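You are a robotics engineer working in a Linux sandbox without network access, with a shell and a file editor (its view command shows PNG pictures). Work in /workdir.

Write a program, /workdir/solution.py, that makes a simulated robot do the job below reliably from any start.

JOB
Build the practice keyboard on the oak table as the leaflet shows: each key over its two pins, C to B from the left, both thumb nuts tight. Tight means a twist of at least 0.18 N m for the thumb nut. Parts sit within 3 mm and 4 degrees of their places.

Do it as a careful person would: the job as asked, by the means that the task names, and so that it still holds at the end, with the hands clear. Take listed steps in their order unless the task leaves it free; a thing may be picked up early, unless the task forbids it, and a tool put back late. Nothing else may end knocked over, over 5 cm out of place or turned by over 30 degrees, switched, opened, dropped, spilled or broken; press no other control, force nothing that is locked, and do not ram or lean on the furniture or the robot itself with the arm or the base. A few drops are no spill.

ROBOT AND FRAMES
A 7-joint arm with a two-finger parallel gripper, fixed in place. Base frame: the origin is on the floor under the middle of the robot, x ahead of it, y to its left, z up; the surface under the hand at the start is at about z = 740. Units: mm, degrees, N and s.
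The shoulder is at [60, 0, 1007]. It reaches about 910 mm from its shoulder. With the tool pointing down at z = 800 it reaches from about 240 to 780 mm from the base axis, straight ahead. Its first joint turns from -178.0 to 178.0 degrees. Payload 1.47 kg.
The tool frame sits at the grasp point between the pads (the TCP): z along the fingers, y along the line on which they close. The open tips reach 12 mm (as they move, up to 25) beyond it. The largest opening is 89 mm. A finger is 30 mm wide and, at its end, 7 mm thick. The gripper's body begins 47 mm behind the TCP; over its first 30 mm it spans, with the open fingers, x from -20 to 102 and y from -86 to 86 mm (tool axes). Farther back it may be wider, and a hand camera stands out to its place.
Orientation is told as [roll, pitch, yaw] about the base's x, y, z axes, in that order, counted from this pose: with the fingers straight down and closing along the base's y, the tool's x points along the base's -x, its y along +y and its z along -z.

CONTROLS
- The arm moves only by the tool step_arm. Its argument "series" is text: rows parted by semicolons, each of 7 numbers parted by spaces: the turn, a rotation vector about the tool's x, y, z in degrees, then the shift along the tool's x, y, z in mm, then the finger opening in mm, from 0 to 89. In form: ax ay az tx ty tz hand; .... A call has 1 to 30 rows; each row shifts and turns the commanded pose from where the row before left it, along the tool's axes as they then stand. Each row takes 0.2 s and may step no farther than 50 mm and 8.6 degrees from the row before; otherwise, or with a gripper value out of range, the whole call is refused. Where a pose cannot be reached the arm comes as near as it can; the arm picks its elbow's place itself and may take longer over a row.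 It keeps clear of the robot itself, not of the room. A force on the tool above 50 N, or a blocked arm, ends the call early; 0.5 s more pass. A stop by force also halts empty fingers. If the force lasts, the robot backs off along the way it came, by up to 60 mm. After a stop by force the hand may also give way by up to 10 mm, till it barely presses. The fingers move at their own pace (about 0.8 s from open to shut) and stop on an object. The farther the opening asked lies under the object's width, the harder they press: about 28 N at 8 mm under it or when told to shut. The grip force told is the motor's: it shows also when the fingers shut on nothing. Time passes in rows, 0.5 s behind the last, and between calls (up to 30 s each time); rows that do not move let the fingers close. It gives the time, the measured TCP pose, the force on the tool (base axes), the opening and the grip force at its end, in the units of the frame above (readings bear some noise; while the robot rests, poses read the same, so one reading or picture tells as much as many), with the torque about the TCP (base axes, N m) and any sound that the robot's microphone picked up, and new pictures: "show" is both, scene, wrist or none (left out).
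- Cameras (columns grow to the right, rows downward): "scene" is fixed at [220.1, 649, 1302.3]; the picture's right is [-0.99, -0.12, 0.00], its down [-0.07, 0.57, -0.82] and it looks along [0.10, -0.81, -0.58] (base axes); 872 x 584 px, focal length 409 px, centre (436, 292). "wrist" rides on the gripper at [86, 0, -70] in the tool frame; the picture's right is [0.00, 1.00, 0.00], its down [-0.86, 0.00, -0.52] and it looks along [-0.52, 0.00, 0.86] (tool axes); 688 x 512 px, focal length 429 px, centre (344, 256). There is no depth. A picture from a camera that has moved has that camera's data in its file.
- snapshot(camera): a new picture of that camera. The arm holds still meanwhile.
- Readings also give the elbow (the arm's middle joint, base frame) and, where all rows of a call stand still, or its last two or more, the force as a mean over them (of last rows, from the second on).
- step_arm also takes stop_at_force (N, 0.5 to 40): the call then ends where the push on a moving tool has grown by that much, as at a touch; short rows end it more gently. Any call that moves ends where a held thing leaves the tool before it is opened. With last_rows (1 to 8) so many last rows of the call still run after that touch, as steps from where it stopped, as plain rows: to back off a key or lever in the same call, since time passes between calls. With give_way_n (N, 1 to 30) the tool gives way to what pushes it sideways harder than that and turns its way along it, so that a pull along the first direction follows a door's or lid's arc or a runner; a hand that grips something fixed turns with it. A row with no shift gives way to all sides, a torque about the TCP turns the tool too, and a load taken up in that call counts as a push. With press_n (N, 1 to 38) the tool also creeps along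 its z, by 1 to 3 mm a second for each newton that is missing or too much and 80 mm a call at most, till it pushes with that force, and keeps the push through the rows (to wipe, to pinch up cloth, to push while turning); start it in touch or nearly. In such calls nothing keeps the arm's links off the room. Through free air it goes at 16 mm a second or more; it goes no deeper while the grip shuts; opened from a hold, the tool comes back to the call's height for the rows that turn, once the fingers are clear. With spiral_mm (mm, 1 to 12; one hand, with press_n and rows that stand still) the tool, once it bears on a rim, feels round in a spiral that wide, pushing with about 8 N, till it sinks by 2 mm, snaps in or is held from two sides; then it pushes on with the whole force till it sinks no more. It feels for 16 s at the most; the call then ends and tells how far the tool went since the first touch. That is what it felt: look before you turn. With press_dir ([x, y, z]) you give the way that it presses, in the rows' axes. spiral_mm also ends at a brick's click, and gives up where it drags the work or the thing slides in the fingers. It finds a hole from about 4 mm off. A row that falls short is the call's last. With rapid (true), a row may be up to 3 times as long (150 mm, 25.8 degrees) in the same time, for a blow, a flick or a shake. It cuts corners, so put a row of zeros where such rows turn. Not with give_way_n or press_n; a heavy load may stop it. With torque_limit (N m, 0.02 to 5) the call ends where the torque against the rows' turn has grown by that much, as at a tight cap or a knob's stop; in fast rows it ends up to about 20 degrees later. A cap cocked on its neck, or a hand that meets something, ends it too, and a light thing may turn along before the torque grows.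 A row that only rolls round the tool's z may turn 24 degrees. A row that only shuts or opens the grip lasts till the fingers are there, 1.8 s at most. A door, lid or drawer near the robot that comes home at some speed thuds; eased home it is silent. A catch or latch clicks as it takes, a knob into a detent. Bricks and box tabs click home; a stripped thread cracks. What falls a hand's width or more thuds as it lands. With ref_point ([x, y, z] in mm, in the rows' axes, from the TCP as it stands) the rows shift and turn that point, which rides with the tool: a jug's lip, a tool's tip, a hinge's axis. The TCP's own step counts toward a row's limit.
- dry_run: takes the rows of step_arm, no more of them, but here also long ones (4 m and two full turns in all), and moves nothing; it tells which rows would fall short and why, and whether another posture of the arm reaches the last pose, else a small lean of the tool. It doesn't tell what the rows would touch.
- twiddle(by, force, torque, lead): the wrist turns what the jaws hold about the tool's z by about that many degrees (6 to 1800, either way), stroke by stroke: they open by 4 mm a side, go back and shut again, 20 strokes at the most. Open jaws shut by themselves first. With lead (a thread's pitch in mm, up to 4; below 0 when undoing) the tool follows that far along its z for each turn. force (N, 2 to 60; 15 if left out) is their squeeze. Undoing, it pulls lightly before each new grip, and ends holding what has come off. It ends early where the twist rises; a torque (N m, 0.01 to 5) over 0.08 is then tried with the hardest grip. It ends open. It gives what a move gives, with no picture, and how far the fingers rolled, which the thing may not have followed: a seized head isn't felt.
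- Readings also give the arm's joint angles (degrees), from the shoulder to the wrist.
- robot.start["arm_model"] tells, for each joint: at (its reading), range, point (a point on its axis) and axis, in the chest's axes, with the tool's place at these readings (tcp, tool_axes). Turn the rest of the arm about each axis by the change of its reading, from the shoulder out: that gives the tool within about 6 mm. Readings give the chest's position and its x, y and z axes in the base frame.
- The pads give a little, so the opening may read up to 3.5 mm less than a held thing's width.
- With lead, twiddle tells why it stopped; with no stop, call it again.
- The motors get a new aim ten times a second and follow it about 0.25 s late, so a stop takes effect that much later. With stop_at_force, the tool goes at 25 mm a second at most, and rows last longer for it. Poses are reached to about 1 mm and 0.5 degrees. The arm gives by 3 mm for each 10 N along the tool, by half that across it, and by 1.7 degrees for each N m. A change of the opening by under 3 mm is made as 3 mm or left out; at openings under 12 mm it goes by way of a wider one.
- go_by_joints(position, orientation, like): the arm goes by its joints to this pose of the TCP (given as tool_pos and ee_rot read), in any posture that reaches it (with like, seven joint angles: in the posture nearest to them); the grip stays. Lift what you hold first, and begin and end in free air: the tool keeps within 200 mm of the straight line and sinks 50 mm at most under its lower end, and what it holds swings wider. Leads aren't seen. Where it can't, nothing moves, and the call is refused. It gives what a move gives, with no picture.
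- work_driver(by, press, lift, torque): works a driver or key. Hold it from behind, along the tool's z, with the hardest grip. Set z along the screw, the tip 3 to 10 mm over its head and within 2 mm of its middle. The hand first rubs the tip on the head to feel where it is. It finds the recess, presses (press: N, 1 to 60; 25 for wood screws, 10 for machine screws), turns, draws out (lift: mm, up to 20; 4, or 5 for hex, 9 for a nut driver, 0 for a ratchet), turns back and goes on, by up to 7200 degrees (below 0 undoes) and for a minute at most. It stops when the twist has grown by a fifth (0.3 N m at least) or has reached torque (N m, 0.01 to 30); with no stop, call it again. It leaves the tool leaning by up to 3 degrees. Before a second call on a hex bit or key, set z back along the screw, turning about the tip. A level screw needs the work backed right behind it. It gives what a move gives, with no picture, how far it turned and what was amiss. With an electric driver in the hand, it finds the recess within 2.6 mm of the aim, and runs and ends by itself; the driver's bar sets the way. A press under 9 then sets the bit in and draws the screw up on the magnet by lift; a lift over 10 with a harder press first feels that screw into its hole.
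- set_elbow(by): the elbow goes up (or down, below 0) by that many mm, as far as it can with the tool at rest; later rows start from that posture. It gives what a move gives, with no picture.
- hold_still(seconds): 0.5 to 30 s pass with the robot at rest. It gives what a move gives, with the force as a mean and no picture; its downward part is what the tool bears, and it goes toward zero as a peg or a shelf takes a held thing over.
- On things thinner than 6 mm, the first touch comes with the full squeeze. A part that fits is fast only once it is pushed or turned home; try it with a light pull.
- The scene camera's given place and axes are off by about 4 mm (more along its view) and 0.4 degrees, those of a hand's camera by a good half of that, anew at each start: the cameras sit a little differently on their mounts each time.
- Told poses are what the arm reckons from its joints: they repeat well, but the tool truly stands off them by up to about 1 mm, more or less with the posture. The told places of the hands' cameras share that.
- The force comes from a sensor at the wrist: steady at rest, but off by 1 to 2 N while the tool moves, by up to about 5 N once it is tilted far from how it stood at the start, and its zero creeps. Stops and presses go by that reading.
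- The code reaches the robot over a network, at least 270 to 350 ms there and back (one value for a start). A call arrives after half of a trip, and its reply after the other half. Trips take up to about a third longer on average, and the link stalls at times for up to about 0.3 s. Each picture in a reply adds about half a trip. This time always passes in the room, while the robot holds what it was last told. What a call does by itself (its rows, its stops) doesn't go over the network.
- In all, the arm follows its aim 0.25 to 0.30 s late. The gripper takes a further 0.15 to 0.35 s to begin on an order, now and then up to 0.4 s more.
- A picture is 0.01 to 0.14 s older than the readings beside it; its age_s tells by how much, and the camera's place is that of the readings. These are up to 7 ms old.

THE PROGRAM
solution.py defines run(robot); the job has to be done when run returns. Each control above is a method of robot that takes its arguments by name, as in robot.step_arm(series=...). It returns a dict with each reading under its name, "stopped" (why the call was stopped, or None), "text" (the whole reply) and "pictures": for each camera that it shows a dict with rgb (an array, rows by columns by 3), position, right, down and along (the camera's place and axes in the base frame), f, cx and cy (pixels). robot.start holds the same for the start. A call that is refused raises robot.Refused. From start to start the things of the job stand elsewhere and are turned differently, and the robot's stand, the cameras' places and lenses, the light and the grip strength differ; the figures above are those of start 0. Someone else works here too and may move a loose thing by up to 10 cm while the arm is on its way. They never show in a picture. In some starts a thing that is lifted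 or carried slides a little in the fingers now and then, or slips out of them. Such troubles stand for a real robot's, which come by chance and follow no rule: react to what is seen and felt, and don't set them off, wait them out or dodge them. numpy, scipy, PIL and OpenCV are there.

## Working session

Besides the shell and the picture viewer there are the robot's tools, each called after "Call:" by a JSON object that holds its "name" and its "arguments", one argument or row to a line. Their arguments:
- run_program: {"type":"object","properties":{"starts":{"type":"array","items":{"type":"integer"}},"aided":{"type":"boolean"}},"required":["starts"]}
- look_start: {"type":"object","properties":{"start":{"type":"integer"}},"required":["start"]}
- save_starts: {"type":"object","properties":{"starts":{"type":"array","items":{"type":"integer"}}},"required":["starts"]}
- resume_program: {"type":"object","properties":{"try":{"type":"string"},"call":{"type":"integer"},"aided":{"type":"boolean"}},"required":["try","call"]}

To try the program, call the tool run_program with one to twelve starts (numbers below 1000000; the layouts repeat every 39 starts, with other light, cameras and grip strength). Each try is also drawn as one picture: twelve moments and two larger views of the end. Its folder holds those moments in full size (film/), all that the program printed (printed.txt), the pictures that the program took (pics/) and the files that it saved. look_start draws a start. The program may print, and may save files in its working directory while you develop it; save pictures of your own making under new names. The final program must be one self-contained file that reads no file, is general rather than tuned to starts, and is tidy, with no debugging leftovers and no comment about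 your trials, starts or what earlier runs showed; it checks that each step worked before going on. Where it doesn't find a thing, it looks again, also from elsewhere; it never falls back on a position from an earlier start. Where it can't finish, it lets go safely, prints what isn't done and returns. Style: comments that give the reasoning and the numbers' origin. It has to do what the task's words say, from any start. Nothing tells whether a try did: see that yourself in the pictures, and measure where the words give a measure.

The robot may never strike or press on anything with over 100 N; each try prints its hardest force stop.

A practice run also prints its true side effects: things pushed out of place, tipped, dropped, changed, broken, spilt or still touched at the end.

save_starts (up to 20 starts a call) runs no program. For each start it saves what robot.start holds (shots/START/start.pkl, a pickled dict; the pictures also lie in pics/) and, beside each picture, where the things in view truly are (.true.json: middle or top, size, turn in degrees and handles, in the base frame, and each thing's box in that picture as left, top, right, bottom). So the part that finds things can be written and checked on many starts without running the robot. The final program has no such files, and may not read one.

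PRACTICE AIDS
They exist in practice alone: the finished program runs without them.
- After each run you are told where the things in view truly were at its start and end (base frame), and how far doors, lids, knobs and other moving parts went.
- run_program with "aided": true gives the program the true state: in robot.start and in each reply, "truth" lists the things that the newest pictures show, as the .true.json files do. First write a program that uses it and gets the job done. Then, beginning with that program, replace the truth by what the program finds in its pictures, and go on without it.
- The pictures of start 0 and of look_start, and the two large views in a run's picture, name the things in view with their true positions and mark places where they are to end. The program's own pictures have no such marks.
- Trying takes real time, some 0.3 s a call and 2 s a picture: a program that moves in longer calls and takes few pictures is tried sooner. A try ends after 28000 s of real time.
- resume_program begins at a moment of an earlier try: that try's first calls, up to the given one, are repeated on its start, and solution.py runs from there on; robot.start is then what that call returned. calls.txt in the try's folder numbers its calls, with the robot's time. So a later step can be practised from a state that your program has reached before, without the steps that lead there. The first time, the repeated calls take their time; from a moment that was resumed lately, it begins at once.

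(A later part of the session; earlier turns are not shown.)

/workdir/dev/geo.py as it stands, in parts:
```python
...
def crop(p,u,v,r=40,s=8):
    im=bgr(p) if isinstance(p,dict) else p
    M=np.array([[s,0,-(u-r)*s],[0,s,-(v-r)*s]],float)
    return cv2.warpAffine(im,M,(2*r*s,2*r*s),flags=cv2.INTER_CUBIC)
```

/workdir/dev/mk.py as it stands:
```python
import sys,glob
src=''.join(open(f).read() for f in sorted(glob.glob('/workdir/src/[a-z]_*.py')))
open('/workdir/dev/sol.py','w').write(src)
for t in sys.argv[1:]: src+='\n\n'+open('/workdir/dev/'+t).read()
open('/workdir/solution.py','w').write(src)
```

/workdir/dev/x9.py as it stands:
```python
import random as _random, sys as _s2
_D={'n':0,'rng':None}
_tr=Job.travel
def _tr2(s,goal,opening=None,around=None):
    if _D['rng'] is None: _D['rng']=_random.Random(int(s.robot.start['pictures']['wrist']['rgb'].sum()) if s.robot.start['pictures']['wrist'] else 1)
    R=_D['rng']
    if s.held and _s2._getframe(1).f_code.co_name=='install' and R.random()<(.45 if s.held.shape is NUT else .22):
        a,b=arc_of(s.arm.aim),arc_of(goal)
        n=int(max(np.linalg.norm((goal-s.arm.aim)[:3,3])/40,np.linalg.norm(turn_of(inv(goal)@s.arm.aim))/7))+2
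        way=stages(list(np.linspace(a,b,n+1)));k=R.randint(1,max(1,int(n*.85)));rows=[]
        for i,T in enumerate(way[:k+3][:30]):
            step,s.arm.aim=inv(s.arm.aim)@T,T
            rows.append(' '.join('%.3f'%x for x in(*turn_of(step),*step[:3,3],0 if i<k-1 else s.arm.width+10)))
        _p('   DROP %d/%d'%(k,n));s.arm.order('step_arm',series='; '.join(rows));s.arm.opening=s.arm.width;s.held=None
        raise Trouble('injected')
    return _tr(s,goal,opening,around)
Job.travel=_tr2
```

View /workdir/view/d26.png

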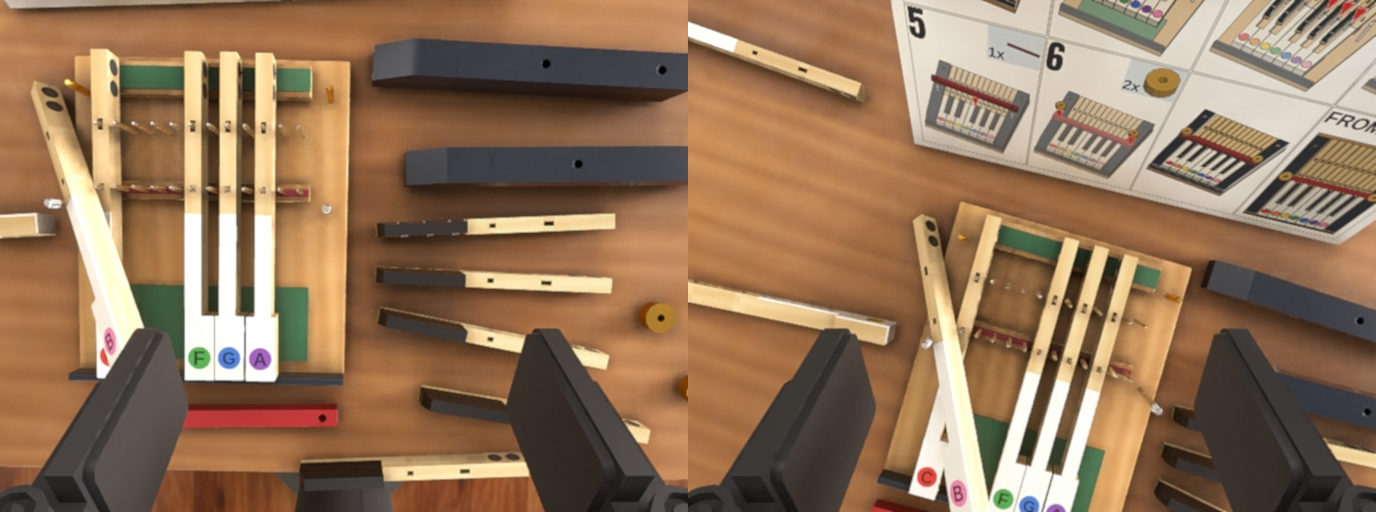

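```bash
cd /workdir/dev; python mk.py x9.py trace.py
```

```text
(no output)
```

Call:
{"name": "run_program", "arguments": {
  "starts": [5,19,22,36]
}}

```text
start 5: the program ran to its end; ended at 1523 s after 662 calls; force stops 0; side effects: none; picture: runs/071_start5/film.png
truly, at the start (base frame, mm): red dot key middle [469.0, 267.0, 749.0], turned 2.0 degrees; orange dot key middle [638.0, 253.0, 749.0], turned -3.0 degrees; yellow dot key middle [327.0, 278.0, 749.0], turned 0.0 degrees; green dot key middle [523.0, 242.0, 749.0], turned 1.0 degrees; blue dot key middle [380.0, 240.0, 749.0], turned 0.0 degrees; purple dot key middle [590.0, 266.0, 749.0], turned 0.0 degrees; pink dot key middle [425.0, 245.0, 749.0], turned 0.0 degrees; sharp key middle [311.0, -270.0, 755.0], turned -177.0 degrees; sharp key middle [363.0, -293.0, 755.0], turned 177.0 degrees; sharp key middle [421.0, -302.0, 755.0], turned 0.0 degrees; sharp key middle [456.0, -267.0, 755.0], turned -176.0 degrees; sharp key middle [492.0, -276.0, 755.0], turned -180.0 degrees; end block middle [531.0, -298.0, 756.0], turned 180.0 degrees; end block middle [672.0, -301.0, 756.0], turned 165.0 degrees; key rail middle [331.0, -32.0, 747.0], turned -85.0 degrees; thumb nut middle [386.0, -438.0, 747.0], turned -73.0 degrees
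truly, at the end (base frame, mm): red dot key middle [497.0, 40.0, 778.0], turned -90.0 degrees; orange dot key middle [498.0, 17.0, 778.0], turned -90.0 degrees; yellow dot key middle [498.0, -7.0, 778.0], turned -90.0 degrees; green dot key middle [497.0, -30.0, 778.0], turned -90.0 degrees; blue dot key middle [498.0, -54.0, 778.0], turned -90.0 degrees; purple dot key middle [497.0, -77.0, 778.0], turned -90.0 degrees; pink dot key middle [498.0, -100.0, 778.0], turned -90.0 degrees; sharp key middle [523.0, 31.0, 784.0], turned -90.0 degrees; sharp key middle [523.0, 3.0, 784.0], turned -90.0 degrees; sharp key middle [524.0, -38.0, 784.0], turned -91.0 degrees; sharp key middle [525.0, -65.0, 784.0], turned -90.0 degrees; sharp key middle [523.0, -92.0, 784.0], turned -90.0 degrees; end block middle [498.0, 68.0, 773.0], turned -90.0 degrees; end block middle [498.0, -128.0, 773.0], turned -90.0 degrees; key rail middle [507.0, -30.0, 796.0], turned -90.0 degrees; thumb nut middle [507.0, 68.0, 810.0], turned -32.0 degrees
The keyboard is built.

start 19: the program ran to its end; ended at 2337 s after 997 calls; force stops 0; side effects: none; picture: runs/071_start19/film.png
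truly, at the start (base frame, mm): red dot key middle [429.0, 249.0, 749.0], turned 5.0 degrees; orange dot key middle [591.0, 256.0, 749.0], turned -2.0 degrees; yellow dot key middle [282.0, 222.0, 749.0], turned -2.0 degrees; green dot key middle [489.0, 245.0, 749.0], turned 0.0 degrees; blue dot key middle [330.0, 245.0, 749.0], turned 0.0 degrees; purple dot key middle [538.0, 230.0, 749.0], turned -3.0 degrees; pink dot key middle [375.0, 245.0, 749.0], turned 0.0 degrees; sharp key middle [267.0, -266.0, 755.0], turned -180.0 degrees; sharp key middle [310.0, -258.0, 755.0], turned 180.0 degrees; sharp key middle [355.0, -272.0, 755.0], turned 172.0 degrees; sharp key middle [402.0, -292.0, 755.0], turned -178.0 degrees; sharp key middle [452.0, -289.0, 755.0], turned -179.0 degrees; end block middle [502.0, -321.0, 756.0], turned -177.0 degrees; end block middle [578.0, -313.0, 756.0], turned 176.0 degrees; key rail middle [272.0, -30.0, 747.0], turned -90.0 degrees; thumb nut middle [329.0, -401.0, 747.0], turned 99.0 degrees
truly, at the end (base frame, mm): red dot key middle [448.0, 42.0, 778.0], turned -91.0 degrees; orange dot key middle [448.0, 17.0, 778.0], turned -90.0 degrees; yellow dot key middle [448.0, -6.0, 778.0], turned -90.0 degrees; green dot key middle [448.0, -29.0, 778.0], turned -90.0 degrees; blue dot key middle [448.0, -52.0, 778.0], turned -90.0 degrees; purple dot key middle [448.0, -76.0, 778.0], turned -90.0 degrees; pink dot key middle [448.0, -100.0, 778.0], turned -91.0 degrees; sharp key middle [473.0, 32.0, 784.0], turned -91.0 degrees; sharp key middle [473.0, -91.0, 784.0], turned -90.0 degrees; sharp key middle [473.0, 4.0, 784.0], turned -90.0 degrees; sharp key middle [473.0, -38.0, 784.0], turned -91.0 degrees; sharp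 key middle [474.0, -64.0, 784.0], turned -90.0 degrees; end block middle [448.0, 68.0, 773.0], turned -90.0 degrees; end block middle [448.0, -127.0, 773.0], turned -90.0 degrees; key rail middle [457.0, -29.0, 796.0], turned -90.0 degrees; thumb nut middle [457.0, 68.0, 810.0], turned 137.0 degrees
The keyboard is built.

start 22: the program ran to its end; ended at 1379 s after 580 calls; force stops 0; side effects: none; picture: runs/071_start22/film.png
truly, at the start (base frame, mm): red dot key middle [468.0, 301.0, 749.0], turned -3.0 degrees; orange dot key middle [682.0, 247.0, 749.0], turned 3.0 degrees; yellow dot key middle [303.0, 322.0, 749.0], turned 0.0 degrees; green dot key middle [524.0, 276.0, 749.0], turned 4.0 degrees; blue dot key middle [367.0, 323.0, 749.0], turned -7.0 degrees; purple dot key middle [621.0, 297.0, 749.0], turned -2.0 degrees; pink dot key middle [421.0, 296.0, 749.0], turned 0.0 degrees; sharp key middle [316.0, -233.0, 755.0], turned -177.0 degrees; sharp key middle [362.0, -211.0, 755.0], turned -178.0 degrees; sharp key middle [415.0, -225.0, 755.0], turned 177.0 degrees; sharp key middle [461.0, -262.0, 755.0], turned -176.0 degrees; sharp key middle [492.0, -226.0, 755.0], turned -180.0 degrees; end block middle [551.0, -285.0, 756.0], turned 178.0 degrees; end block middle [675.0, -192.0, 756.0], turned 174.0 degrees; key rail middle [325.0, 2.0, 747.0], turned -87.0 degrees; thumb nut middle [344.0, -370.0, 747.0], turned 95.0 degrees
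truly, at the end (base frame, mm): red dot key middle [498.0, 91.0, 778.0], turned -90.0 degrees; orange dot key middle [498.0, 67.0, 778.0], turned -90.0 degrees; yellow dot key middle [498.0, 44.0, 778.0], turned -90.0 degrees; green dot key middle [497.0, 21.0, 778.0], turned -91.0 degrees; blue dot key middle [497.0, -3.0, 778.0], turned -91.0 degrees; purple dot key middle [498.0, -26.0, 778.0], turned -91.0 degrees; pink dot key middle [498.0, -50.0, 778.0], turned -90.0 degrees; sharp key middle [523.0, -42.0, 784.0], turned -90.0 degrees; sharp key middle [523.0, 82.0, 784.0], turned -91.0 degrees; sharp key middle [523.0, 54.0, 784.0], turned -90.0 degrees; sharp key middle [523.0, 12.0, 784.0], turned -91.0 degrees; sharp key middle [523.0, -15.0, 784.0], turned -91.0 degrees; end block middle [498.0, 118.0, 773.0], turned -90.0 degrees; end block middle [498.0, -78.0, 773.0], turned -90.0 degrees; key rail middle [507.0, 20.0, 796.0], turned -90.0 degrees; thumb nut middle [507.0, 118.0, 810.0], turned 142.0 degrees
The keyboard is built.

start 36: the program ran to its end; ended at 2387 s after 1088 calls; force stops 0; side effects: none; picture: runs/071_start36/film.png
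truly, at the start (base frame, mm): red dot key middle [185.0, 659.0, 749.0], turned 44.0 degrees; orange dot key middle [357.0, 746.0, 749.0], turned 45.0 degrees; yellow dot key middle [71.0, 521.0, 749.0], turned 38.0 degrees; green dot key middle [231.0, 674.0, 749.0], turned 44.0 degrees; blue dot key middle [129.0, 547.0, 749.0], turned 48.0 degrees; purple dot key middle [284.0, 731.0, 749.0], turned 37.0 degrees; pink dot key middle [153.0, 620.0, 749.0], turned 49.0 degrees; sharp key middle [457.0, 137.0, 755.0], turned -135.0 degrees; sharp key middle [521.0, 151.0, 755.0], turned -137.0 degrees; sharp key middle [518.0, 198.0, 755.0], turned -135.0 degrees; sharp key middle [547.0, 248.0, 755.0], turned -131.0 degrees; sharp key middle [600.0, 255.0, 755.0], turned 40.0 degrees; end block middle [636.0, 276.0, 756.0], turned -135.0 degrees; end block middle [723.0, 344.0, 756.0], turned -161.0 degrees; key rail middle [280.0, 314.0, 747.0], turned -55.0 degrees; thumb nut middle [422.0, 114.0, 747.0], turned 24.0 degrees
truly, at the end (base frame, mm): red dot key middle [358.0, 487.0, 778.0], turned -45.0 degrees; orange dot key middle [375.0, 470.0, 778.0], turned -45.0 degrees; yellow dot key middle [392.0, 454.0, 778.0], turned -45.0 degrees; green dot key middle [408.0, 437.0, 778.0], turned -45.0 degrees; blue dot key middle [425.0, 421.0, 778.0], turned -45.0 degrees; purple dot key middle [441.0, 404.0, 778.0], turned -46.0 degrees; pink dot key middle [458.0, 388.0, 778.0], turned -46.0 degrees; sharp key middle [471.0, 412.0, 784.0], turned -45.0 degrees; sharp key middle [383.0, 498.0, 784.0], turned -45.0 degrees; sharp key middle [403.0, 478.0, 784.0], turned -45.0 degrees; sharp key middle [432.0, 449.0, 784.0], turned -46.0 degrees; sharp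 key middle [451.0, 430.0, 784.0], turned -46.0 degrees; end block middle [339.0, 507.0, 773.0], turned -45.0 degrees; end block middle [478.0, 368.0, 773.0], turned -45.0 degrees; key rail middle [415.0, 443.0, 796.0], turned -45.0 degrees; thumb nut middle [346.0, 512.0, 810.0], turned 53.0 degrees
The keyboard is built.
```

```bash
cd /workdir/dev; python mk.py; cd ..; cp solution.py dev/final_v2.py; wc -l solution.py; awk 'length>120{print FILENAME": "FNR": "length}' solution.py; grep -n -E "open\(|pickle|truth|imwrite|trace|_p\(|sleep|import " solution.py; grep -n -i -E "#.*(trial|start [0-9]|earlier run|tried)" solution.py; grep -n "print(" solution.py; python -m pyflakes solution.py 2>&1 | head; python -c "import ast;ast.parse(open('solution.py').read());print('ok')"; diff dev/final_v1.py solution.py
```

```text
1686 solution.py
10:from collections import Counter, namedtuple
11:from contextlib import suppress
12:from functools import cache, cached_property
13:from itertools import product
15:import cv2
16:import numpy as np
17:from scipy.spatial.transform import Rotation
804:        # Only what does not clearly lie on a face is tried as leaning on something.
1591:            print('A thumb nut is down, but the fingers slip before it is tight.')
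1683:        print('The keyboard is built.')
1685:        print(f'Stopped: {trouble}.  Not fitted:', ', '.join(place.name for step in job.todo for place in step))
python3.13: No module named pyflakes
ok
637,638c637,640
<     r, g, b = colours.mean(0) / tint(views, T, [[x, 0, 18] for x in (-50, -70, -90, -105, -115)])
<     return abs(wrap(np.degrees(np.arctan2(np.sqrt(3) * (g - b), 2 * r - g - b)) - shape.hue))
---
>     r, g, b = colours.mean(0) / tint(views, T, shape.dot + [20, 0, 0])
>     # Against the head beside it even a glaring pink dot has a chroma of 0.07; a key's bare underside has under 0.03.
>     chroma = complex(r - (g + b) / 2, np.sqrt(3) / 2 * (g - b))
>     return abs(wrap(np.angle(chroma, deg=True) - shape.hue)) if abs(chroma) > .045 else 180.
757c759,761
<     if shape.kind == 'white':   # the ivory on its top is bluer than the wood under it
---
>     if shape.kind == 'white':   # its top has the dot, and its ivory is bluer than the wood under it
>         if not shape.quarters and dot_miss(shape, T, views) > 60:
>             return 0.
786c790
<     On the frame only what lies askew is told from the rest.
---
>     On the frame only what lies askew or above the pins is told from the rest.
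789c793,794
<         on_frame = Part(BOARD, frame).covers(points, 6).mean() > .8 and askew(points[-1] - points[0], frame) < 2.5
---
>         on_frame = Part(BOARD, frame).covers(points, 6).mean() > .8 and askew(points[-1] - points[0], frame) < 2.5 \
>             and points[:, 2].mean() < TABLE + PIN_TOP
1068a1074,1077
>         if route is None and abs(arm.angles[2]) > 30:   # an elbow that is out to one side needs height to come back
>             arm.line(raised(arm.aim, max(TABLE + 300 - arm.aim[2, 3], 0)), 15)
>             arm.unfold()
>             route = self.route(goal, arm.width, around)
1302a1312
>         """The part may have swung down in the fingers, so the hand keeps its height and then feels its way down."""
1304,1305c1314,1329
<         self.travel(raised(T, CARRY))
<         self.move(raised(T, 25))
---
>         over = raised(T, max(CARRY, self.arm.aim[2, 3] - T[2, 3]))
>         self.travel(over if self.can_reach(over) else raised(T, CARRY))
>         stopped = self.arm.line(raised(T, 25), 5, stop_at_force=5)
>         if stopped and 'force' not in stopped:
>             raise Trouble(stopped)
> 
>     def let_down(self, place):
>         """A part that touches the table this early hangs on end.  Let down in an arc, it tips over gently."""
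>         T = place @ inv(self.held.pose)
>         length = self.arm.aim[2, 3] - T[2, 3] - 2
>         arc = [twist(length * ((1 - np.cos(a)) * place[:3, 0] + [0, 0, np.sin(a)]), (0, 0, 0)) @ T
>                for a in np.radians(range(90, 5, -3))]
>         if length > 60 and self.can_reach(raised(arc[0], 15)):
>             self.move(raised(self.arm.aim, 15))
>             self.move(raised(arc[0], 15))
>             self.arm.through(arc, stop_at_force=25)
1314a1339
>                 self.let_down(place)
1332a1358,1359
>             # In front of the frame the table's edge is near enough for a part to topple over it.
>             strain += 2 * max(-100 - apply(inv(self.frame), foot)[0], 0)
```

Call:
{"name": "run_program", "arguments": {
  "starts": [165,166,167,168,169,170,171,172,173,174,175,176]
}}

```text
start 165: the program ran to its end; ended at 1176 s after 505 calls; force stops 0; side effects: none; picture: runs/072_start165/film.png
truly, at the start (base frame, mm): red dot key middle [209.0, 535.0, 749.0], turned 45.0 degrees; orange dot key middle [332.0, 777.0, 749.0], turned -144.0 degrees; yellow dot key middle [90.0, 433.0, 749.0], turned 45.0 degrees; green dot key middle [243.0, 578.0, 749.0], turned 50.0 degrees; blue dot key middle [159.0, 452.0, 749.0], turned -134.0 degrees; purple dot key middle [316.0, 640.0, 749.0], turned 42.0 degrees; pink dot key middle [189.0, 483.0, 749.0], turned 44.0 degrees; sharp key middle [490.0, 33.0, 755.0], turned -134.0 degrees; sharp key middle [519.0, 78.0, 755.0], turned -131.0 degrees; sharp key middle [568.0, 98.0, 755.0], turned -135.0 degrees; sharp key middle [583.0, 122.0, 755.0], turned -135.0 degrees; sharp key middle [602.0, 159.0, 755.0], turned -140.0 degrees; end block middle [669.0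, 172.0, 756.0], turned -140.0 degrees; end block middle [711.0, 225.0, 756.0], turned -137.0 degrees; key rail middle [269.0, 228.0, 747.0], turned -46.0 degrees; thumb nut middle [617.0, -56.0, 747.0], turned -84.0 degrees
truly, at the end (base frame, mm): red dot key middle [394.0, 380.0, 778.0], turned -45.0 degrees; orange dot key middle [411.0, 363.0, 778.0], turned -45.0 degrees; yellow dot key middle [428.0, 347.0, 778.0], turned -45.0 degrees; green dot key middle [444.0, 331.0, 778.0], turned -45.0 degrees; blue dot key middle [460.0, 314.0, 778.0], turned -45.0 degrees; purple dot key middle [477.0, 298.0, 778.0], turned -45.0 degrees; pink dot key middle [494.0, 281.0, 778.0], turned -45.0 degrees; sharp key middle [418.0, 392.0, 784.0], turned -46.0 degrees; sharp key middle [439.0, 372.0, 784.0], turned -45.0 degrees; sharp key middle [467.0, 343.0, 784.0], turned -46.0 degrees; sharp key middle [486.0, 323.0, 784.0], turned -46.0 degrees; sharp key middle [506.0, 304.0, 784.0], turned -45.0 degrees; end block middle [375.0, 400.0, 773.0], turned -45.0 degrees; end block middle [514.0, 262.0, 773.0], turned -45.0 degrees; key rail middle [451.0, 337.0, 796.0], turned -45.0 degrees; thumb nut middle [381.0, 406.0, 810.0], turned -50.0 degrees
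The keyboard is built.

start 166: the program ran to its end; ended at 1158 s after 466 calls; force stops 0; side effects: none; picture: runs/072_start166/film.png
truly, at the start (base frame, mm): red dot key middle [180.0, 576.0, 749.0], turned 45.0 degrees; orange dot key middle [299.0, 658.0, 749.0], turned 45.0 degrees; yellow dot key middle [86.0, 430.0, 749.0], turned 44.0 degrees; green dot key middle [241.0, 591.0, 749.0], turned 47.0 degrees; blue dot key middle [113.0, 488.0, 749.0], turned 42.0 degrees; purple dot key middle [261.0, 637.0, 749.0], turned 44.0 degrees; pink dot key middle [148.0, 525.0, 749.0], turned 43.0 degrees; sharp key middle [452.0, 65.0, 755.0], turned -127.0 degrees; sharp key middle [515.0, 82.0, 755.0], turned -136.0 degrees; sharp key middle [524.0, 122.0, 755.0], turned -135.0 degrees; sharp key middle [546.0, 158.0, 755.0], turned -135.0 degrees; sharp key middle [569.0, 201.0, 755.0], turned -145.0 degrees; end block middle [664.0, 194.0, 756.0], turned -134.0 degrees; end block middle [692.0, 259.0, 756.0], turned -136.0 degrees; key rail middle [269.0, 234.0, 747.0], turned -46.0 degrees; thumb nut middle [605.0, -21.0, 747.0], turned 53.0 degrees
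truly, at the end (base frame, mm): red dot key middle [358.0, 416.0, 778.0], turned -46.0 degrees; orange dot key middle [375.0, 399.0, 778.0], turned -45.0 degrees; yellow dot key middle [392.0, 383.0, 778.0], turned -45.0 degrees; green dot key middle [408.0, 366.0, 778.0], turned -46.0 degrees; blue dot key middle [425.0, 350.0, 778.0], turned -45.0 degrees; purple dot key middle [442.0, 333.0, 778.0], turned -45.0 degrees; pink dot key middle [458.0, 316.0, 778.0], turned -45.0 degrees; sharp key middle [383.0, 427.0, 784.0], turned -45.0 degrees; sharp key middle [403.0, 407.0, 784.0], turned -45.0 degrees; sharp key middle [432.0, 378.0, 784.0], turned -46.0 degrees; sharp key middle [451.0, 359.0, 784.0], turned -46.0 degrees; sharp key middle [470.0, 340.0, 784.0], turned -45.0 degrees; end block middle [339.0, 436.0, 773.0], turned -46.0 degrees; end block middle [477.0, 297.0, 773.0], turned -45.0 degrees; key rail middle [415.0, 373.0, 796.0], turned -45.0 degrees; thumb nut middle [346.0, 441.0, 810.0], turned 85.0 degrees
The keyboard is built.

start 167: the program ran to its end; ended at 1179 s after 492 calls; force stops 0; side effects: none; picture: runs/072_start167/film.png
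truly, at the start (base frame, mm): red dot key middle [100.0, 640.0, 749.0], turned 49.0 degrees; orange dot key middle [283.0, 829.0, 749.0], turned 166.0 degrees; yellow dot key middle [-32.0, 536.0, 749.0], turned -137.0 degrees; green dot key middle [158.0, 677.0, 749.0], turned 46.0 degrees; blue dot key middle [39.0, 536.0, 749.0], turned 43.0 degrees; purple dot key middle [209.0, 690.0, 749.0], turned 45.0 degrees; pink dot key middle [93.0, 562.0, 749.0], turned 45.0 degrees; sharp key middle [370.0, 148.0, 755.0], turned 42.0 degrees; sharp key middle [465.0, 132.0, 755.0], turned -138.0 degrees; sharp key middle [444.0, 201.0, 755.0], turned -135.0 degrees; sharp key middle [493.0, 233.0, 755.0], turned -136.0 degrees; sharp key middle [508.0, 259.0, 755.0], turned -135.0 degrees; end block middle [576.0, 248.0, 756.0], turned -133.0 degrees; end block middle [629.0, 332.0, 756.0], turned -138.0 degrees; key rail middle [218.0, 326.0, 747.0], turned -47.0 degrees; thumb nut middle [484.0, 18.0, 747.0], turned -124.0 degrees
truly, at the end (base frame, mm): red dot key middle [288.0, 486.0, 778.0], turned -45.0 degrees; orange dot key middle [305.0, 470.0, 778.0], turned -45.0 degrees; yellow dot key middle [321.0, 453.0, 778.0], turned -45.0 degrees; green dot key middle [337.0, 437.0, 778.0], turned -45.0 degrees; blue dot key middle [354.0, 420.0, 778.0], turned -45.0 degrees; purple dot key middle [371.0, 404.0, 778.0], turned -45.0 degrees; pink dot key middle [388.0, 387.0, 778.0], turned -45.0 degrees; sharp key middle [312.0, 497.0, 784.0], turned -45.0 degrees; sharp key middle [333.0, 479.0, 784.0], turned -45.0 degrees; sharp key middle [361.0, 449.0, 784.0], turned -46.0 degrees; sharp key middle [380.0, 429.0, 784.0], turned -45.0 degrees; sharp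 key middle [400.0, 412.0, 784.0], turned -45.0 degrees; end block middle [269.0, 506.0, 773.0], turned -45.0 degrees; end block middle [408.0, 367.0, 773.0], turned -44.0 degrees; key rail middle [343.0, 443.0, 796.0], turned -45.0 degrees; thumb nut middle [275.0, 512.0, 810.0], turned -85.0 degrees
The keyboard is built.

start 168: the program ran to its end; ended at 1197 s after 506 calls; force stops 0; side effects: none; picture: runs/072_start168/film.png
truly, at the start (base frame, mm): red dot key middle [484.0, 235.0, 749.0], turned 4.0 degrees; orange dot key middle [730.0, 323.0, 749.0], turned 121.0 degrees; yellow dot key middle [334.0, 263.0, 749.0], turned 3.0 degrees; green dot key middle [546.0, 226.0, 749.0], turned 0.0 degrees; blue dot key middle [380.0, 245.0, 749.0], turned 0.0 degrees; purple dot key middle [584.0, 245.0, 749.0], turned 0.0 degrees; pink dot key middle [426.0, 233.0, 749.0], turned -1.0 degrees; sharp key middle [310.0, -263.0, 755.0], turned -179.0 degrees; sharp key middle [371.0, -259.0, 755.0], turned 178.0 degrees; sharp key middle [410.0, -263.0, 755.0], turned -175.0 degrees; sharp key middle [449.0, -276.0, 755.0], turned -180.0 degrees; sharp key middle [490.0, -272.0, 755.0], turned -179.0 degrees; end block middle [536.0, -296.0, 756.0], turned -176.0 degrees; end block middle [711.0, -320.0, 756.0], turned 95.0 degrees; key rail middle [312.0, 7.0, 747.0], turned -86.0 degrees; thumb nut middle [315.0, -433.0, 747.0], turned 138.0 degrees
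truly, at the end (base frame, mm): red dot key middle [497.0, 41.0, 778.0], turned -90.0 degrees; orange dot key middle [497.0, 17.0, 778.0], turned -90.0 degrees; yellow dot key middle [498.0, -6.0, 778.0], turned -90.0 degrees; green dot key middle [497.0, -29.0, 778.0], turned -90.0 degrees; blue dot key middle [498.0, -53.0, 778.0], turned -91.0 degrees; purple dot key middle [498.0, -76.0, 778.0], turned -90.0 degrees; pink dot key middle [498.0, -101.0, 778.0], turned -90.0 degrees; sharp key middle [523.0, 32.0, 784.0], turned -91.0 degrees; sharp key middle [523.0, 3.0, 784.0], turned -90.0 degrees; sharp key middle [523.0, -38.0, 784.0], turned -91.0 degrees; sharp key middle [523.0, -65.0, 784.0], turned -91.0 degrees; sharp key middle [523.0, -92.0, 784.0], turned -90.0 degrees; end block middle [498.0, 68.0, 773.0], turned -90.0 degrees; end block middle [498.0, -127.0, 773.0], turned -90.0 degrees; key rail middle [507.0, -30.0, 796.0], turned -90.0 degrees; thumb nut middle [506.0, 68.0, 810.0], turned -179.0 degrees
The keyboard is built.

start 169: the program ran to its end; ended at 1225 s after 514 calls; force stops 0; side effects: none; picture: runs/072_start169/film.png
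truly, at the start (base frame, mm): red dot key middle [142.0, 619.0, 749.0], turned 48.0 degrees; orange dot key middle [336.0, 805.0, 749.0], turned 155.0 degrees; yellow dot key middle [34.0, 498.0, 749.0], turned 45.0 degrees; green dot key middle [142.0, 688.0, 749.0], turned 47.0 degrees; blue dot key middle [59.0, 547.0, 749.0], turned 44.0 degrees; purple dot key middle [207.0, 698.0, 749.0], turned 42.0 degrees; pink dot key middle [86.0, 606.0, 749.0], turned 47.0 degrees; sharp key middle [394.0, 128.0, 755.0], turned -145.0 degrees; sharp key middle [427.0, 164.0, 755.0], turned -137.0 degrees; sharp key middle [453.0, 195.0, 755.0], turned -130.0 degrees; sharp key middle [485.0, 236.0, 755.0], turned -134.0 degrees; sharp key middle [518.0, 252.0, 755.0], turned -133.0 degrees; end block middle [551.0, 281.0, 756.0], turned -137.0 degrees; end block middle [631.0, 362.0, 756.0], turned -129.0 degrees; key rail middle [225.0, 297.0, 747.0], turned -48.0 degrees; thumb nut middle [525.0, 66.0, 747.0], turned -134.0 degrees
truly, at the end (base frame, mm): red dot key middle [288.0, 486.0, 778.0], turned -45.0 degrees; orange dot key middle [304.0, 470.0, 778.0], turned -45.0 degrees; yellow dot key middle [321.0, 454.0, 778.0], turned -45.0 degrees; green dot key middle [338.0, 437.0, 778.0], turned -45.0 degrees; blue dot key middle [354.0, 421.0, 778.0], turned -45.0 degrees; purple dot key middle [371.0, 404.0, 778.0], turned -45.0 degrees; pink dot key middle [387.0, 387.0, 778.0], turned -45.0 degrees; sharp key middle [312.0, 498.0, 784.0], turned -46.0 degrees; sharp key middle [333.0, 478.0, 784.0], turned -45.0 degrees; sharp key middle [361.0, 449.0, 784.0], turned -46.0 degrees; sharp key middle [380.0, 430.0, 784.0], turned -46.0 degrees; sharp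 key middle [400.0, 411.0, 784.0], turned -45.0 degrees; end block middle [269.0, 506.0, 773.0], turned -45.0 degrees; end block middle [407.0, 368.0, 773.0], turned -45.0 degrees; key rail middle [345.0, 443.0, 796.0], turned -45.0 degrees; thumb nut middle [275.0, 512.0, 810.0], turned -97.0 degrees
The keyboard is built.

start 170: the program ran to its end; ended at 1359 s after 567 calls; force stops 0; side effects: none; picture: runs/072_start170/film.png
truly, at the start (base frame, mm): red dot key middle [203.0, 535.0, 749.0], turned 43.0 degrees; orange dot key middle [378.0, 766.0, 749.0], turned -92.0 degrees; yellow dot key middle [120.0, 414.0, 749.0], turned 47.0 degrees; green dot key middle [227.0, 578.0, 749.0], turned 45.0 degrees; blue dot key middle [119.0, 487.0, 749.0], turned 48.0 degrees; purple dot key middle [265.0, 654.0, 749.0], turned 42.0 degrees; pink dot key middle [177.0, 498.0, 749.0], turned 44.0 degrees; sharp key middle [484.0, 52.0, 755.0], turned -133.0 degrees; sharp key middle [501.0, 90.0, 755.0], turned -133.0 degrees; sharp key middle [510.0, 137.0, 755.0], turned -138.0 degrees; sharp key middle [567.0, 143.0, 755.0], turned -139.0 degrees; sharp key middle [582.0, 207.0, 755.0], turned -134.0 degrees; end block middle [636.0, 205.0, 756.0], turned -135.0 degrees; end block middle [742.0, 265.0, 756.0], turned 33.0 degrees; key rail middle [299.0, 218.0, 747.0], turned -48.0 degrees; thumb nut middle [612.0, -2.0, 747.0], turned -47.0 degrees
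truly, at the end (base frame, mm): red dot key middle [359.0, 416.0, 778.0], turned -45.0 degrees; orange dot key middle [375.0, 399.0, 778.0], turned -45.0 degrees; yellow dot key middle [392.0, 382.0, 778.0], turned -45.0 degrees; green dot key middle [409.0, 366.0, 778.0], turned -45.0 degrees; blue dot key middle [425.0, 349.0, 778.0], turned -45.0 degrees; purple dot key middle [442.0, 333.0, 778.0], turned -45.0 degrees; pink dot key middle [458.0, 316.0, 778.0], turned -45.0 degrees; sharp key middle [383.0, 427.0, 784.0], turned -45.0 degrees; sharp key middle [403.0, 407.0, 784.0], turned -45.0 degrees; sharp key middle [432.0, 378.0, 784.0], turned -46.0 degrees; sharp key middle [451.0, 359.0, 784.0], turned -45.0 degrees; sharp key middle [470.0, 340.0, 784.0], turned -45.0 degrees; end block middle [340.0, 435.0, 773.0], turned -45.0 degrees; end block middle [478.0, 297.0, 773.0], turned -45.0 degrees; key rail middle [415.0, 372.0, 796.0], turned -45.0 degrees; thumb nut middle [346.0, 441.0, 810.0], turned -13.0 degrees
The keyboard is built.

start 171: the program ran to its end; ended at 1123 s after 471 calls; force stops 0; side effects: none; picture: runs/072_start171/film.png
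truly, at the start (base frame, mm): red dot key middle [169.0, 597.0, 749.0], turned 43.0 degrees; orange dot key middle [326.0, 820.0, 749.0], turned -178.0 degrees; yellow dot key middle [35.0, 472.0, 749.0], turned 41.0 degrees; green dot key middle [208.0, 625.0, 749.0], turned 45.0 degrees; blue dot key middle [78.0, 511.0, 749.0], turned 47.0 degrees; purple dot key middle [250.0, 668.0, 749.0], turned 38.0 degrees; pink dot key middle [114.0, 573.0, 749.0], turned 47.0 degrees; sharp key middle [425.0, 72.0, 755.0], turned -137.0 degrees; sharp key middle [488.0, 98.0, 755.0], turned -128.0 degrees; sharp key middle [478.0, 178.0, 755.0], turned -133.0 degrees; sharp key middle [541.0, 176.0, 755.0], turned 46.0 degrees; sharp key middle [550.0, 221.0, 755.0], turned -133.0 degrees; end block middle [595.0, 250.0, 756.0], turned -137.0 degrees; end block middle [669.0, 270.0, 756.0], turned 53.0 degrees; key rail middle [261.0, 262.0, 747.0], turned -48.0 degrees; thumb nut middle [526.0, -27.0, 747.0], turned 114.0 degrees
truly, at the end (base frame, mm): red dot key middle [324.0, 451.0, 778.0], turned -45.0 degrees; orange dot key middle [340.0, 434.0, 778.0], turned -45.0 degrees; yellow dot key middle [357.0, 418.0, 778.0], turned -45.0 degrees; green dot key middle [373.0, 401.0, 778.0], turned -45.0 degrees; blue dot key middle [390.0, 385.0, 778.0], turned -46.0 degrees; purple dot key middle [407.0, 368.0, 778.0], turned -45.0 degrees; pink dot key middle [423.0, 352.0, 778.0], turned -45.0 degrees; sharp key middle [348.0, 463.0, 784.0], turned -45.0 degrees; sharp key middle [368.0, 442.0, 784.0], turned -45.0 degrees; sharp key middle [397.0, 413.0, 784.0], turned -45.0 degrees; sharp key middle [416.0, 395.0, 784.0], turned -46.0 degrees; sharp key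 middle [435.0, 375.0, 784.0], turned -45.0 degrees; end block middle [305.0, 471.0, 773.0], turned -45.0 degrees; end block middle [443.0, 332.0, 773.0], turned -45.0 degrees; key rail middle [380.0, 408.0, 796.0], turned -45.0 degrees; thumb nut middle [311.0, 477.0, 810.0], turned 156.0 degrees
The keyboard is built.

start 172: the program ran to its end; ended at 1115 s after 466 calls; force stops 0; side effects: none; picture: runs/072_start172/film.png
truly, at the start (base frame, mm): red dot key middle [485.0, 326.0, 749.0], turned 1.0 degrees; orange dot key middle [639.0, 345.0, 749.0], turned -2.0 degrees; yellow dot key middle [319.0, 378.0, 749.0], turned 4.0 degrees; green dot key middle [532.0, 351.0, 749.0], turned 0.0 degrees; blue dot key middle [370.0, 374.0, 749.0], turned -1.0 degrees; purple dot key middle [586.0, 346.0, 749.0], turned 3.0 degrees; pink dot key middle [424.0, 391.0, 749.0], turned -2.0 degrees; sharp key middle [299.0, -154.0, 755.0], turned -178.0 degrees; sharp key middle [336.0, -155.0, 755.0], turned -176.0 degrees; sharp key middle [398.0, -192.0, 755.0], turned 169.0 degrees; sharp key middle [454.0, -195.0, 755.0], turned 179.0 degrees; sharp key middle [493.0, -191.0, 755.0], turned 176.0 degrees; end block middle [542.0, -224.0, 756.0], turned -177.0 degrees; end block middle [601.0, -227.0, 756.0], turned 180.0 degrees; key rail middle [313.0, 81.0, 747.0], turned 86.0 degrees; thumb nut middle [307.0, -347.0, 747.0], turned -80.0 degrees
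truly, at the end (base frame, mm): red dot key middle [498.0, 141.0, 778.0], turned -90.0 degrees; orange dot key middle [498.0, 117.0, 778.0], turned -90.0 degrees; yellow dot key middle [498.0, 94.0, 778.0], turned -90.0 degrees; green dot key middle [498.0, 71.0, 778.0], turned -90.0 degrees; blue dot key middle [498.0, 47.0, 778.0], turned -91.0 degrees; purple dot key middle [498.0, 23.0, 778.0], turned -90.0 degrees; pink dot key middle [498.0, 0.0, 778.0], turned -90.0 degrees; sharp key middle [523.0, 131.0, 784.0], turned -90.0 degrees; sharp key middle [524.0, 103.0, 784.0], turned -90.0 degrees; sharp key middle [523.0, 62.0, 784.0], turned -91.0 degrees; sharp key middle [523.0, 35.0, 784.0], turned -91.0 degrees; sharp key middle [523.0, 8.0, 784.0], turned -90.0 degrees; end block middle [498.0, 168.0, 773.0], turned -90.0 degrees; end block middle [498.0, -28.0, 773.0], turned -90.0 degrees; key rail middle [506.0, 71.0, 796.0], turned 90.0 degrees; thumb nut middle [506.0, 168.0, 810.0], turned -30.0 degrees
The keyboard is built.

start 173: the program ran to its end; ended at 1637 s after 692 calls; force stops 0; side effects: none; picture: runs/072_start173/film.png
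truly, at the start (base frame, mm): red dot key middle [249.0, 637.0, 749.0], turned 45.0 degrees; orange dot key middle [380.0, 774.0, 749.0], turned 49.0 degrees; yellow dot key middle [130.0, 546.0, 749.0], turned 44.0 degrees; green dot key middle [298.0, 672.0, 749.0], turned 42.0 degrees; blue dot key middle [201.0, 548.0, 749.0], turned 45.0 degrees; purple dot key middle [340.0, 709.0, 749.0], turned 46.0 degrees; pink dot key middle [252.0, 575.0, 749.0], turned 44.0 degrees; sharp key middle [516.0, 142.0, 755.0], turned -129.0 degrees; sharp key middle [543.0, 176.0, 755.0], turned -132.0 degrees; sharp key middle [588.0, 218.0, 755.0], turned -136.0 degrees; sharp key middle [619.0, 228.0, 755.0], turned -135.0 degrees; sharp key middle [664.0, 235.0, 755.0], turned 48.0 degrees; end block middle [701.0, 269.0, 756.0], turned -138.0 degrees; end block middle [760.0, 315.0, 756.0], turned -136.0 degrees; key rail middle [337.0, 325.0, 747.0], turned -42.0 degrees; thumb nut middle [632.0, 64.0, 747.0], turned -138.0 degrees
truly, at the end (base frame, mm): red dot key middle [430.0, 487.0, 778.0], turned -45.0 degrees; orange dot key middle [446.0, 470.0, 778.0], turned -45.0 degrees; yellow dot key middle [463.0, 453.0, 778.0], turned -45.0 degrees; green dot key middle [480.0, 437.0, 778.0], turned -45.0 degrees; blue dot key middle [496.0, 420.0, 778.0], turned -45.0 degrees; purple dot key middle [513.0, 404.0, 778.0], turned -45.0 degrees; pink dot key middle [529.0, 387.0, 778.0], turned -45.0 degrees; sharp key middle [454.0, 498.0, 784.0], turned -46.0 degrees; sharp key middle [474.0, 478.0, 784.0], turned -45.0 degrees; sharp key middle [504.0, 449.0, 784.0], turned -46.0 degrees; sharp key middle [522.0, 430.0, 784.0], turned -46.0 degrees; sharp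 key middle [541.0, 411.0, 784.0], turned -45.0 degrees; end block middle [549.0, 368.0, 773.0], turned -45.0 degrees; end block middle [410.0, 507.0, 773.0], turned -45.0 degrees; key rail middle [486.0, 443.0, 796.0], turned -45.0 degrees; thumb nut middle [417.0, 512.0, 810.0], turned -77.0 degrees
The keyboard is built.

start 174: the program ran to its end; ended at 1442 s after 612 calls; force stops 0; side effects: none; picture: runs/072_start174/film.png
truly, at the start (base frame, mm): red dot key middle [232.0, 579.0, 749.0], turned 43.0 degrees; orange dot key middle [347.0, 745.0, 749.0], turned 40.0 degrees; yellow dot key middle [129.0, 466.0, 749.0], turned 36.0 degrees; green dot key middle [257.0, 632.0, 749.0], turned 44.0 degrees; blue dot key middle [166.0, 512.0, 749.0], turned 45.0 degrees; purple dot key middle [304.0, 674.0, 749.0], turned 45.0 degrees; pink dot key middle [186.0, 551.0, 749.0], turned 44.0 degrees; sharp key middle [495.0, 91.0, 755.0], turned -126.0 degrees; sharp key middle [523.0, 132.0, 755.0], turned -135.0 degrees; sharp key middle [550.0, 166.0, 755.0], turned -139.0 degrees; sharp key middle [581.0, 194.0, 755.0], turned -134.0 degrees; sharp key middle [615.0, 230.0, 755.0], turned 51.0 degrees; end block middle [688.0, 243.0, 756.0], turned -136.0 degrees; end block middle [745.0, 274.0, 756.0], turned -140.0 degrees; key rail middle [325.0, 264.0, 747.0], turned -51.0 degrees; thumb nut middle [628.0, 7.0, 747.0], turned 156.0 degrees
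truly, at the end (base frame, mm): red dot key middle [395.0, 451.0, 778.0], turned -45.0 degrees; orange dot key middle [411.0, 435.0, 778.0], turned -45.0 degrees; yellow dot key middle [428.0, 418.0, 778.0], turned -45.0 degrees; green dot key middle [444.0, 402.0, 778.0], turned -45.0 degrees; blue dot key middle [461.0, 385.0, 778.0], turned -45.0 degrees; purple dot key middle [478.0, 368.0, 778.0], turned -45.0 degrees; pink dot key middle [494.0, 352.0, 778.0], turned -45.0 degrees; sharp key middle [419.0, 462.0, 784.0], turned -45.0 degrees; sharp key middle [440.0, 443.0, 784.0], turned -45.0 degrees; sharp key middle [468.0, 414.0, 784.0], turned -46.0 degrees; sharp key middle [487.0, 394.0, 784.0], turned -45.0 degrees; sharp key middle [506.0, 376.0, 784.0], turned -45.0 degrees; end block middle [375.0, 471.0, 773.0], turned -45.0 degrees; end block middle [514.0, 333.0, 773.0], turned -45.0 degrees; key rail middle [450.0, 408.0, 796.0], turned -45.0 degrees; thumb nut middle [381.0, 477.0, 810.0], turned -172.0 degrees
The keyboard is built.

start 175: the program ran to its end; ended at 1103 s after 474 calls; force stops 0; side effects: none; picture: runs/072_start175/film.png
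truly, at the start (base frame, mm): red dot key middle [429.0, 249.0, 749.0], turned 5.0 degrees; orange dot key middle [591.0, 256.0, 749.0], turned -2.0 degrees; yellow dot key middle [282.0, 222.0, 749.0], turned -2.0 degrees; green dot key middle [489.0, 245.0, 749.0], turned 0.0 degrees; blue dot key middle [330.0, 245.0, 749.0], turned 0.0 degrees; purple dot key middle [538.0, 230.0, 749.0], turned -3.0 degrees; pink dot key middle [375.0, 245.0, 749.0], turned 0.0 degrees; sharp key middle [267.0, -266.0, 755.0], turned -180.0 degrees; sharp key middle [310.0, -258.0, 755.0], turned 180.0 degrees; sharp key middle [354.0, -272.0, 755.0], turned 172.0 degrees; sharp key middle [402.0, -292.0, 755.0], turned -178.0 degrees; sharp key middle [452.0, -289.0, 755.0], turned -179.0 degrees; end block middle [502.0, -321.0, 756.0], turned -177.0 degrees; end block middle [577.0, -313.0, 756.0], turned 176.0 degrees; key rail middle [272.0, -30.0, 747.0], turned -90.0 degrees; thumb nut middle [329.0, -402.0, 747.0], turned 99.0 degrees
truly, at the end (base frame, mm): red dot key middle [448.0, 41.0, 778.0], turned -90.0 degrees; orange dot key middle [448.0, 17.0, 778.0], turned -90.0 degrees; yellow dot key middle [448.0, -6.0, 778.0], turned -90.0 degrees; green dot key middle [448.0, -29.0, 778.0], turned -90.0 degrees; blue dot key middle [448.0, -52.0, 778.0], turned -91.0 degrees; purple dot key middle [448.0, -77.0, 778.0], turned -90.0 degrees; pink dot key middle [448.0, -100.0, 778.0], turned -90.0 degrees; sharp key middle [473.0, 31.0, 784.0], turned -90.0 degrees; sharp key middle [473.0, 3.0, 784.0], turned -90.0 degrees; sharp key middle [473.0, -38.0, 784.0], turned -91.0 degrees; sharp key middle [473.0, -65.0, 784.0], turned -91.0 degrees; sharp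 key middle [473.0, -92.0, 784.0], turned -90.0 degrees; end block middle [448.0, 68.0, 773.0], turned -89.0 degrees; end block middle [448.0, -127.0, 773.0], turned -90.0 degrees; key rail middle [457.0, -29.0, 796.0], turned -90.0 degrees; thumb nut middle [456.0, 68.0, 810.0], turned 139.0 degrees
The keyboard is built.

start 176: the program ran to its end; ended at 1187 s after 489 calls; force stops 0; side effects: none; picture: runs/072_start176/film.png
truly, at the start (base frame, mm): red dot key middle [489.0, 236.0, 749.0], turned 1.0 degrees; orange dot key middle [639.0, 232.0, 749.0], turned -2.0 degrees; yellow dot key middle [315.0, 283.0, 749.0], turned 5.0 degrees; green dot key middle [539.0, 245.0, 749.0], turned 0.0 degrees; blue dot key middle [373.0, 235.0, 749.0], turned 4.0 degrees; purple dot key middle [594.0, 238.0, 749.0], turned 1.0 degrees; pink dot key middle [437.0, 302.0, 749.0], turned 176.0 degrees; sharp key middle [317.0, -293.0, 755.0], turned -169.0 degrees; sharp key middle [367.0, -259.0, 755.0], turned 179.0 degrees; sharp key middle [403.0, -269.0, 755.0], turned -179.0 degrees; sharp key middle [451.0, -273.0, 755.0], turned 179.0 degrees; sharp key middle [492.0, -300.0, 755.0], turned -174.0 degrees; end block middle [695.0, -321.0, 756.0], turned 10.0 degrees; end block middle [594.0, -309.0, 756.0], turned 171.0 degrees; key rail middle [304.0, -4.0, 747.0], turned -95.0 degrees; thumb nut middle [307.0, -426.0, 747.0], turned 64.0 degrees
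truly, at the end (base frame, mm): red dot key middle [497.0, 41.0, 778.0], turned -90.0 degrees; orange dot key middle [497.0, 18.0, 778.0], turned -90.0 degrees; yellow dot key middle [498.0, -6.0, 778.0], turned -90.0 degrees; green dot key middle [497.0, -29.0, 778.0], turned -90.0 degrees; blue dot key middle [497.0, -53.0, 778.0], turned -90.0 degrees; purple dot key middle [498.0, -77.0, 778.0], turned -90.0 degrees; pink dot key middle [498.0, -100.0, 778.0], turned -90.0 degrees; sharp key middle [523.0, 32.0, 784.0], turned -90.0 degrees; sharp key middle [523.0, 3.0, 784.0], turned -90.0 degrees; sharp key middle [523.0, -38.0, 784.0], turned -91.0 degrees; sharp key middle [523.0, -65.0, 784.0], turned -91.0 degrees; sharp key middle [523.0, -91.0, 784.0], turned -90.0 degrees; end block middle [498.0, -127.0, 773.0], turned -90.0 degrees; end block middle [498.0, 69.0, 773.0], turned -90.0 degrees; key rail middle [506.0, -29.0, 796.0], turned -90.0 degrees; thumb nut middle [506.0, 68.0, 810.0], turned 106.0 degrees
The keyboard is built.
```

```bash
cd /workdir; python - <<'EOF'
from PIL import Image, ImageDraw
im=Image.new('RGB',(540*3,400*4))
for k,s in enumerate(range(165,177)):
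    c=Image.open(f'runs/072_start{s}/film.png').crop((690,600,1230,1000));ImageDraw.Draw(c).text((5,5),str(s),fill='white')
    im.paste(c,(540*(k%3),400*(k//3)))
im.save('view/ends72.png')
EOF
for s in $(seq 165 176); do echo -n "$s: "; cat runs/072_start$s/printed.txt | tr '\n' ' '; echo " twiddles $(grep -c twiddle runs/072_start$s/calls.txt) snapshots $(grep -c snapshot runs/072_start$s/calls.txt)"; done; cmp solution.py runs/072_start170/solution.py && echo same
```

```text
165: The keyboard is built.  twiddles 6 snapshots 92
166: The keyboard is built.  twiddles 7 snapshots 82
167: The keyboard is built.  twiddles 6 snapshots 92
168: The keyboard is built.  twiddles 6 snapshots 89
169: The keyboard is built.  twiddles 6 snapshots 97
170: The keyboard is built.  twiddles 7 snapshots 113
171: The keyboard is built.  twiddles 6 snapshots 83
172: The keyboard is built.  twiddles 6 snapshots 82
173: The keyboard is built.  twiddles 6 snapshots 129
174: The keyboard is built.  twiddles 6 snapshots 118
175: The keyboard is built.  twiddles 6 snapshots 84
176: The keyboard is built.  twiddles 7 snapshots 88
same
```

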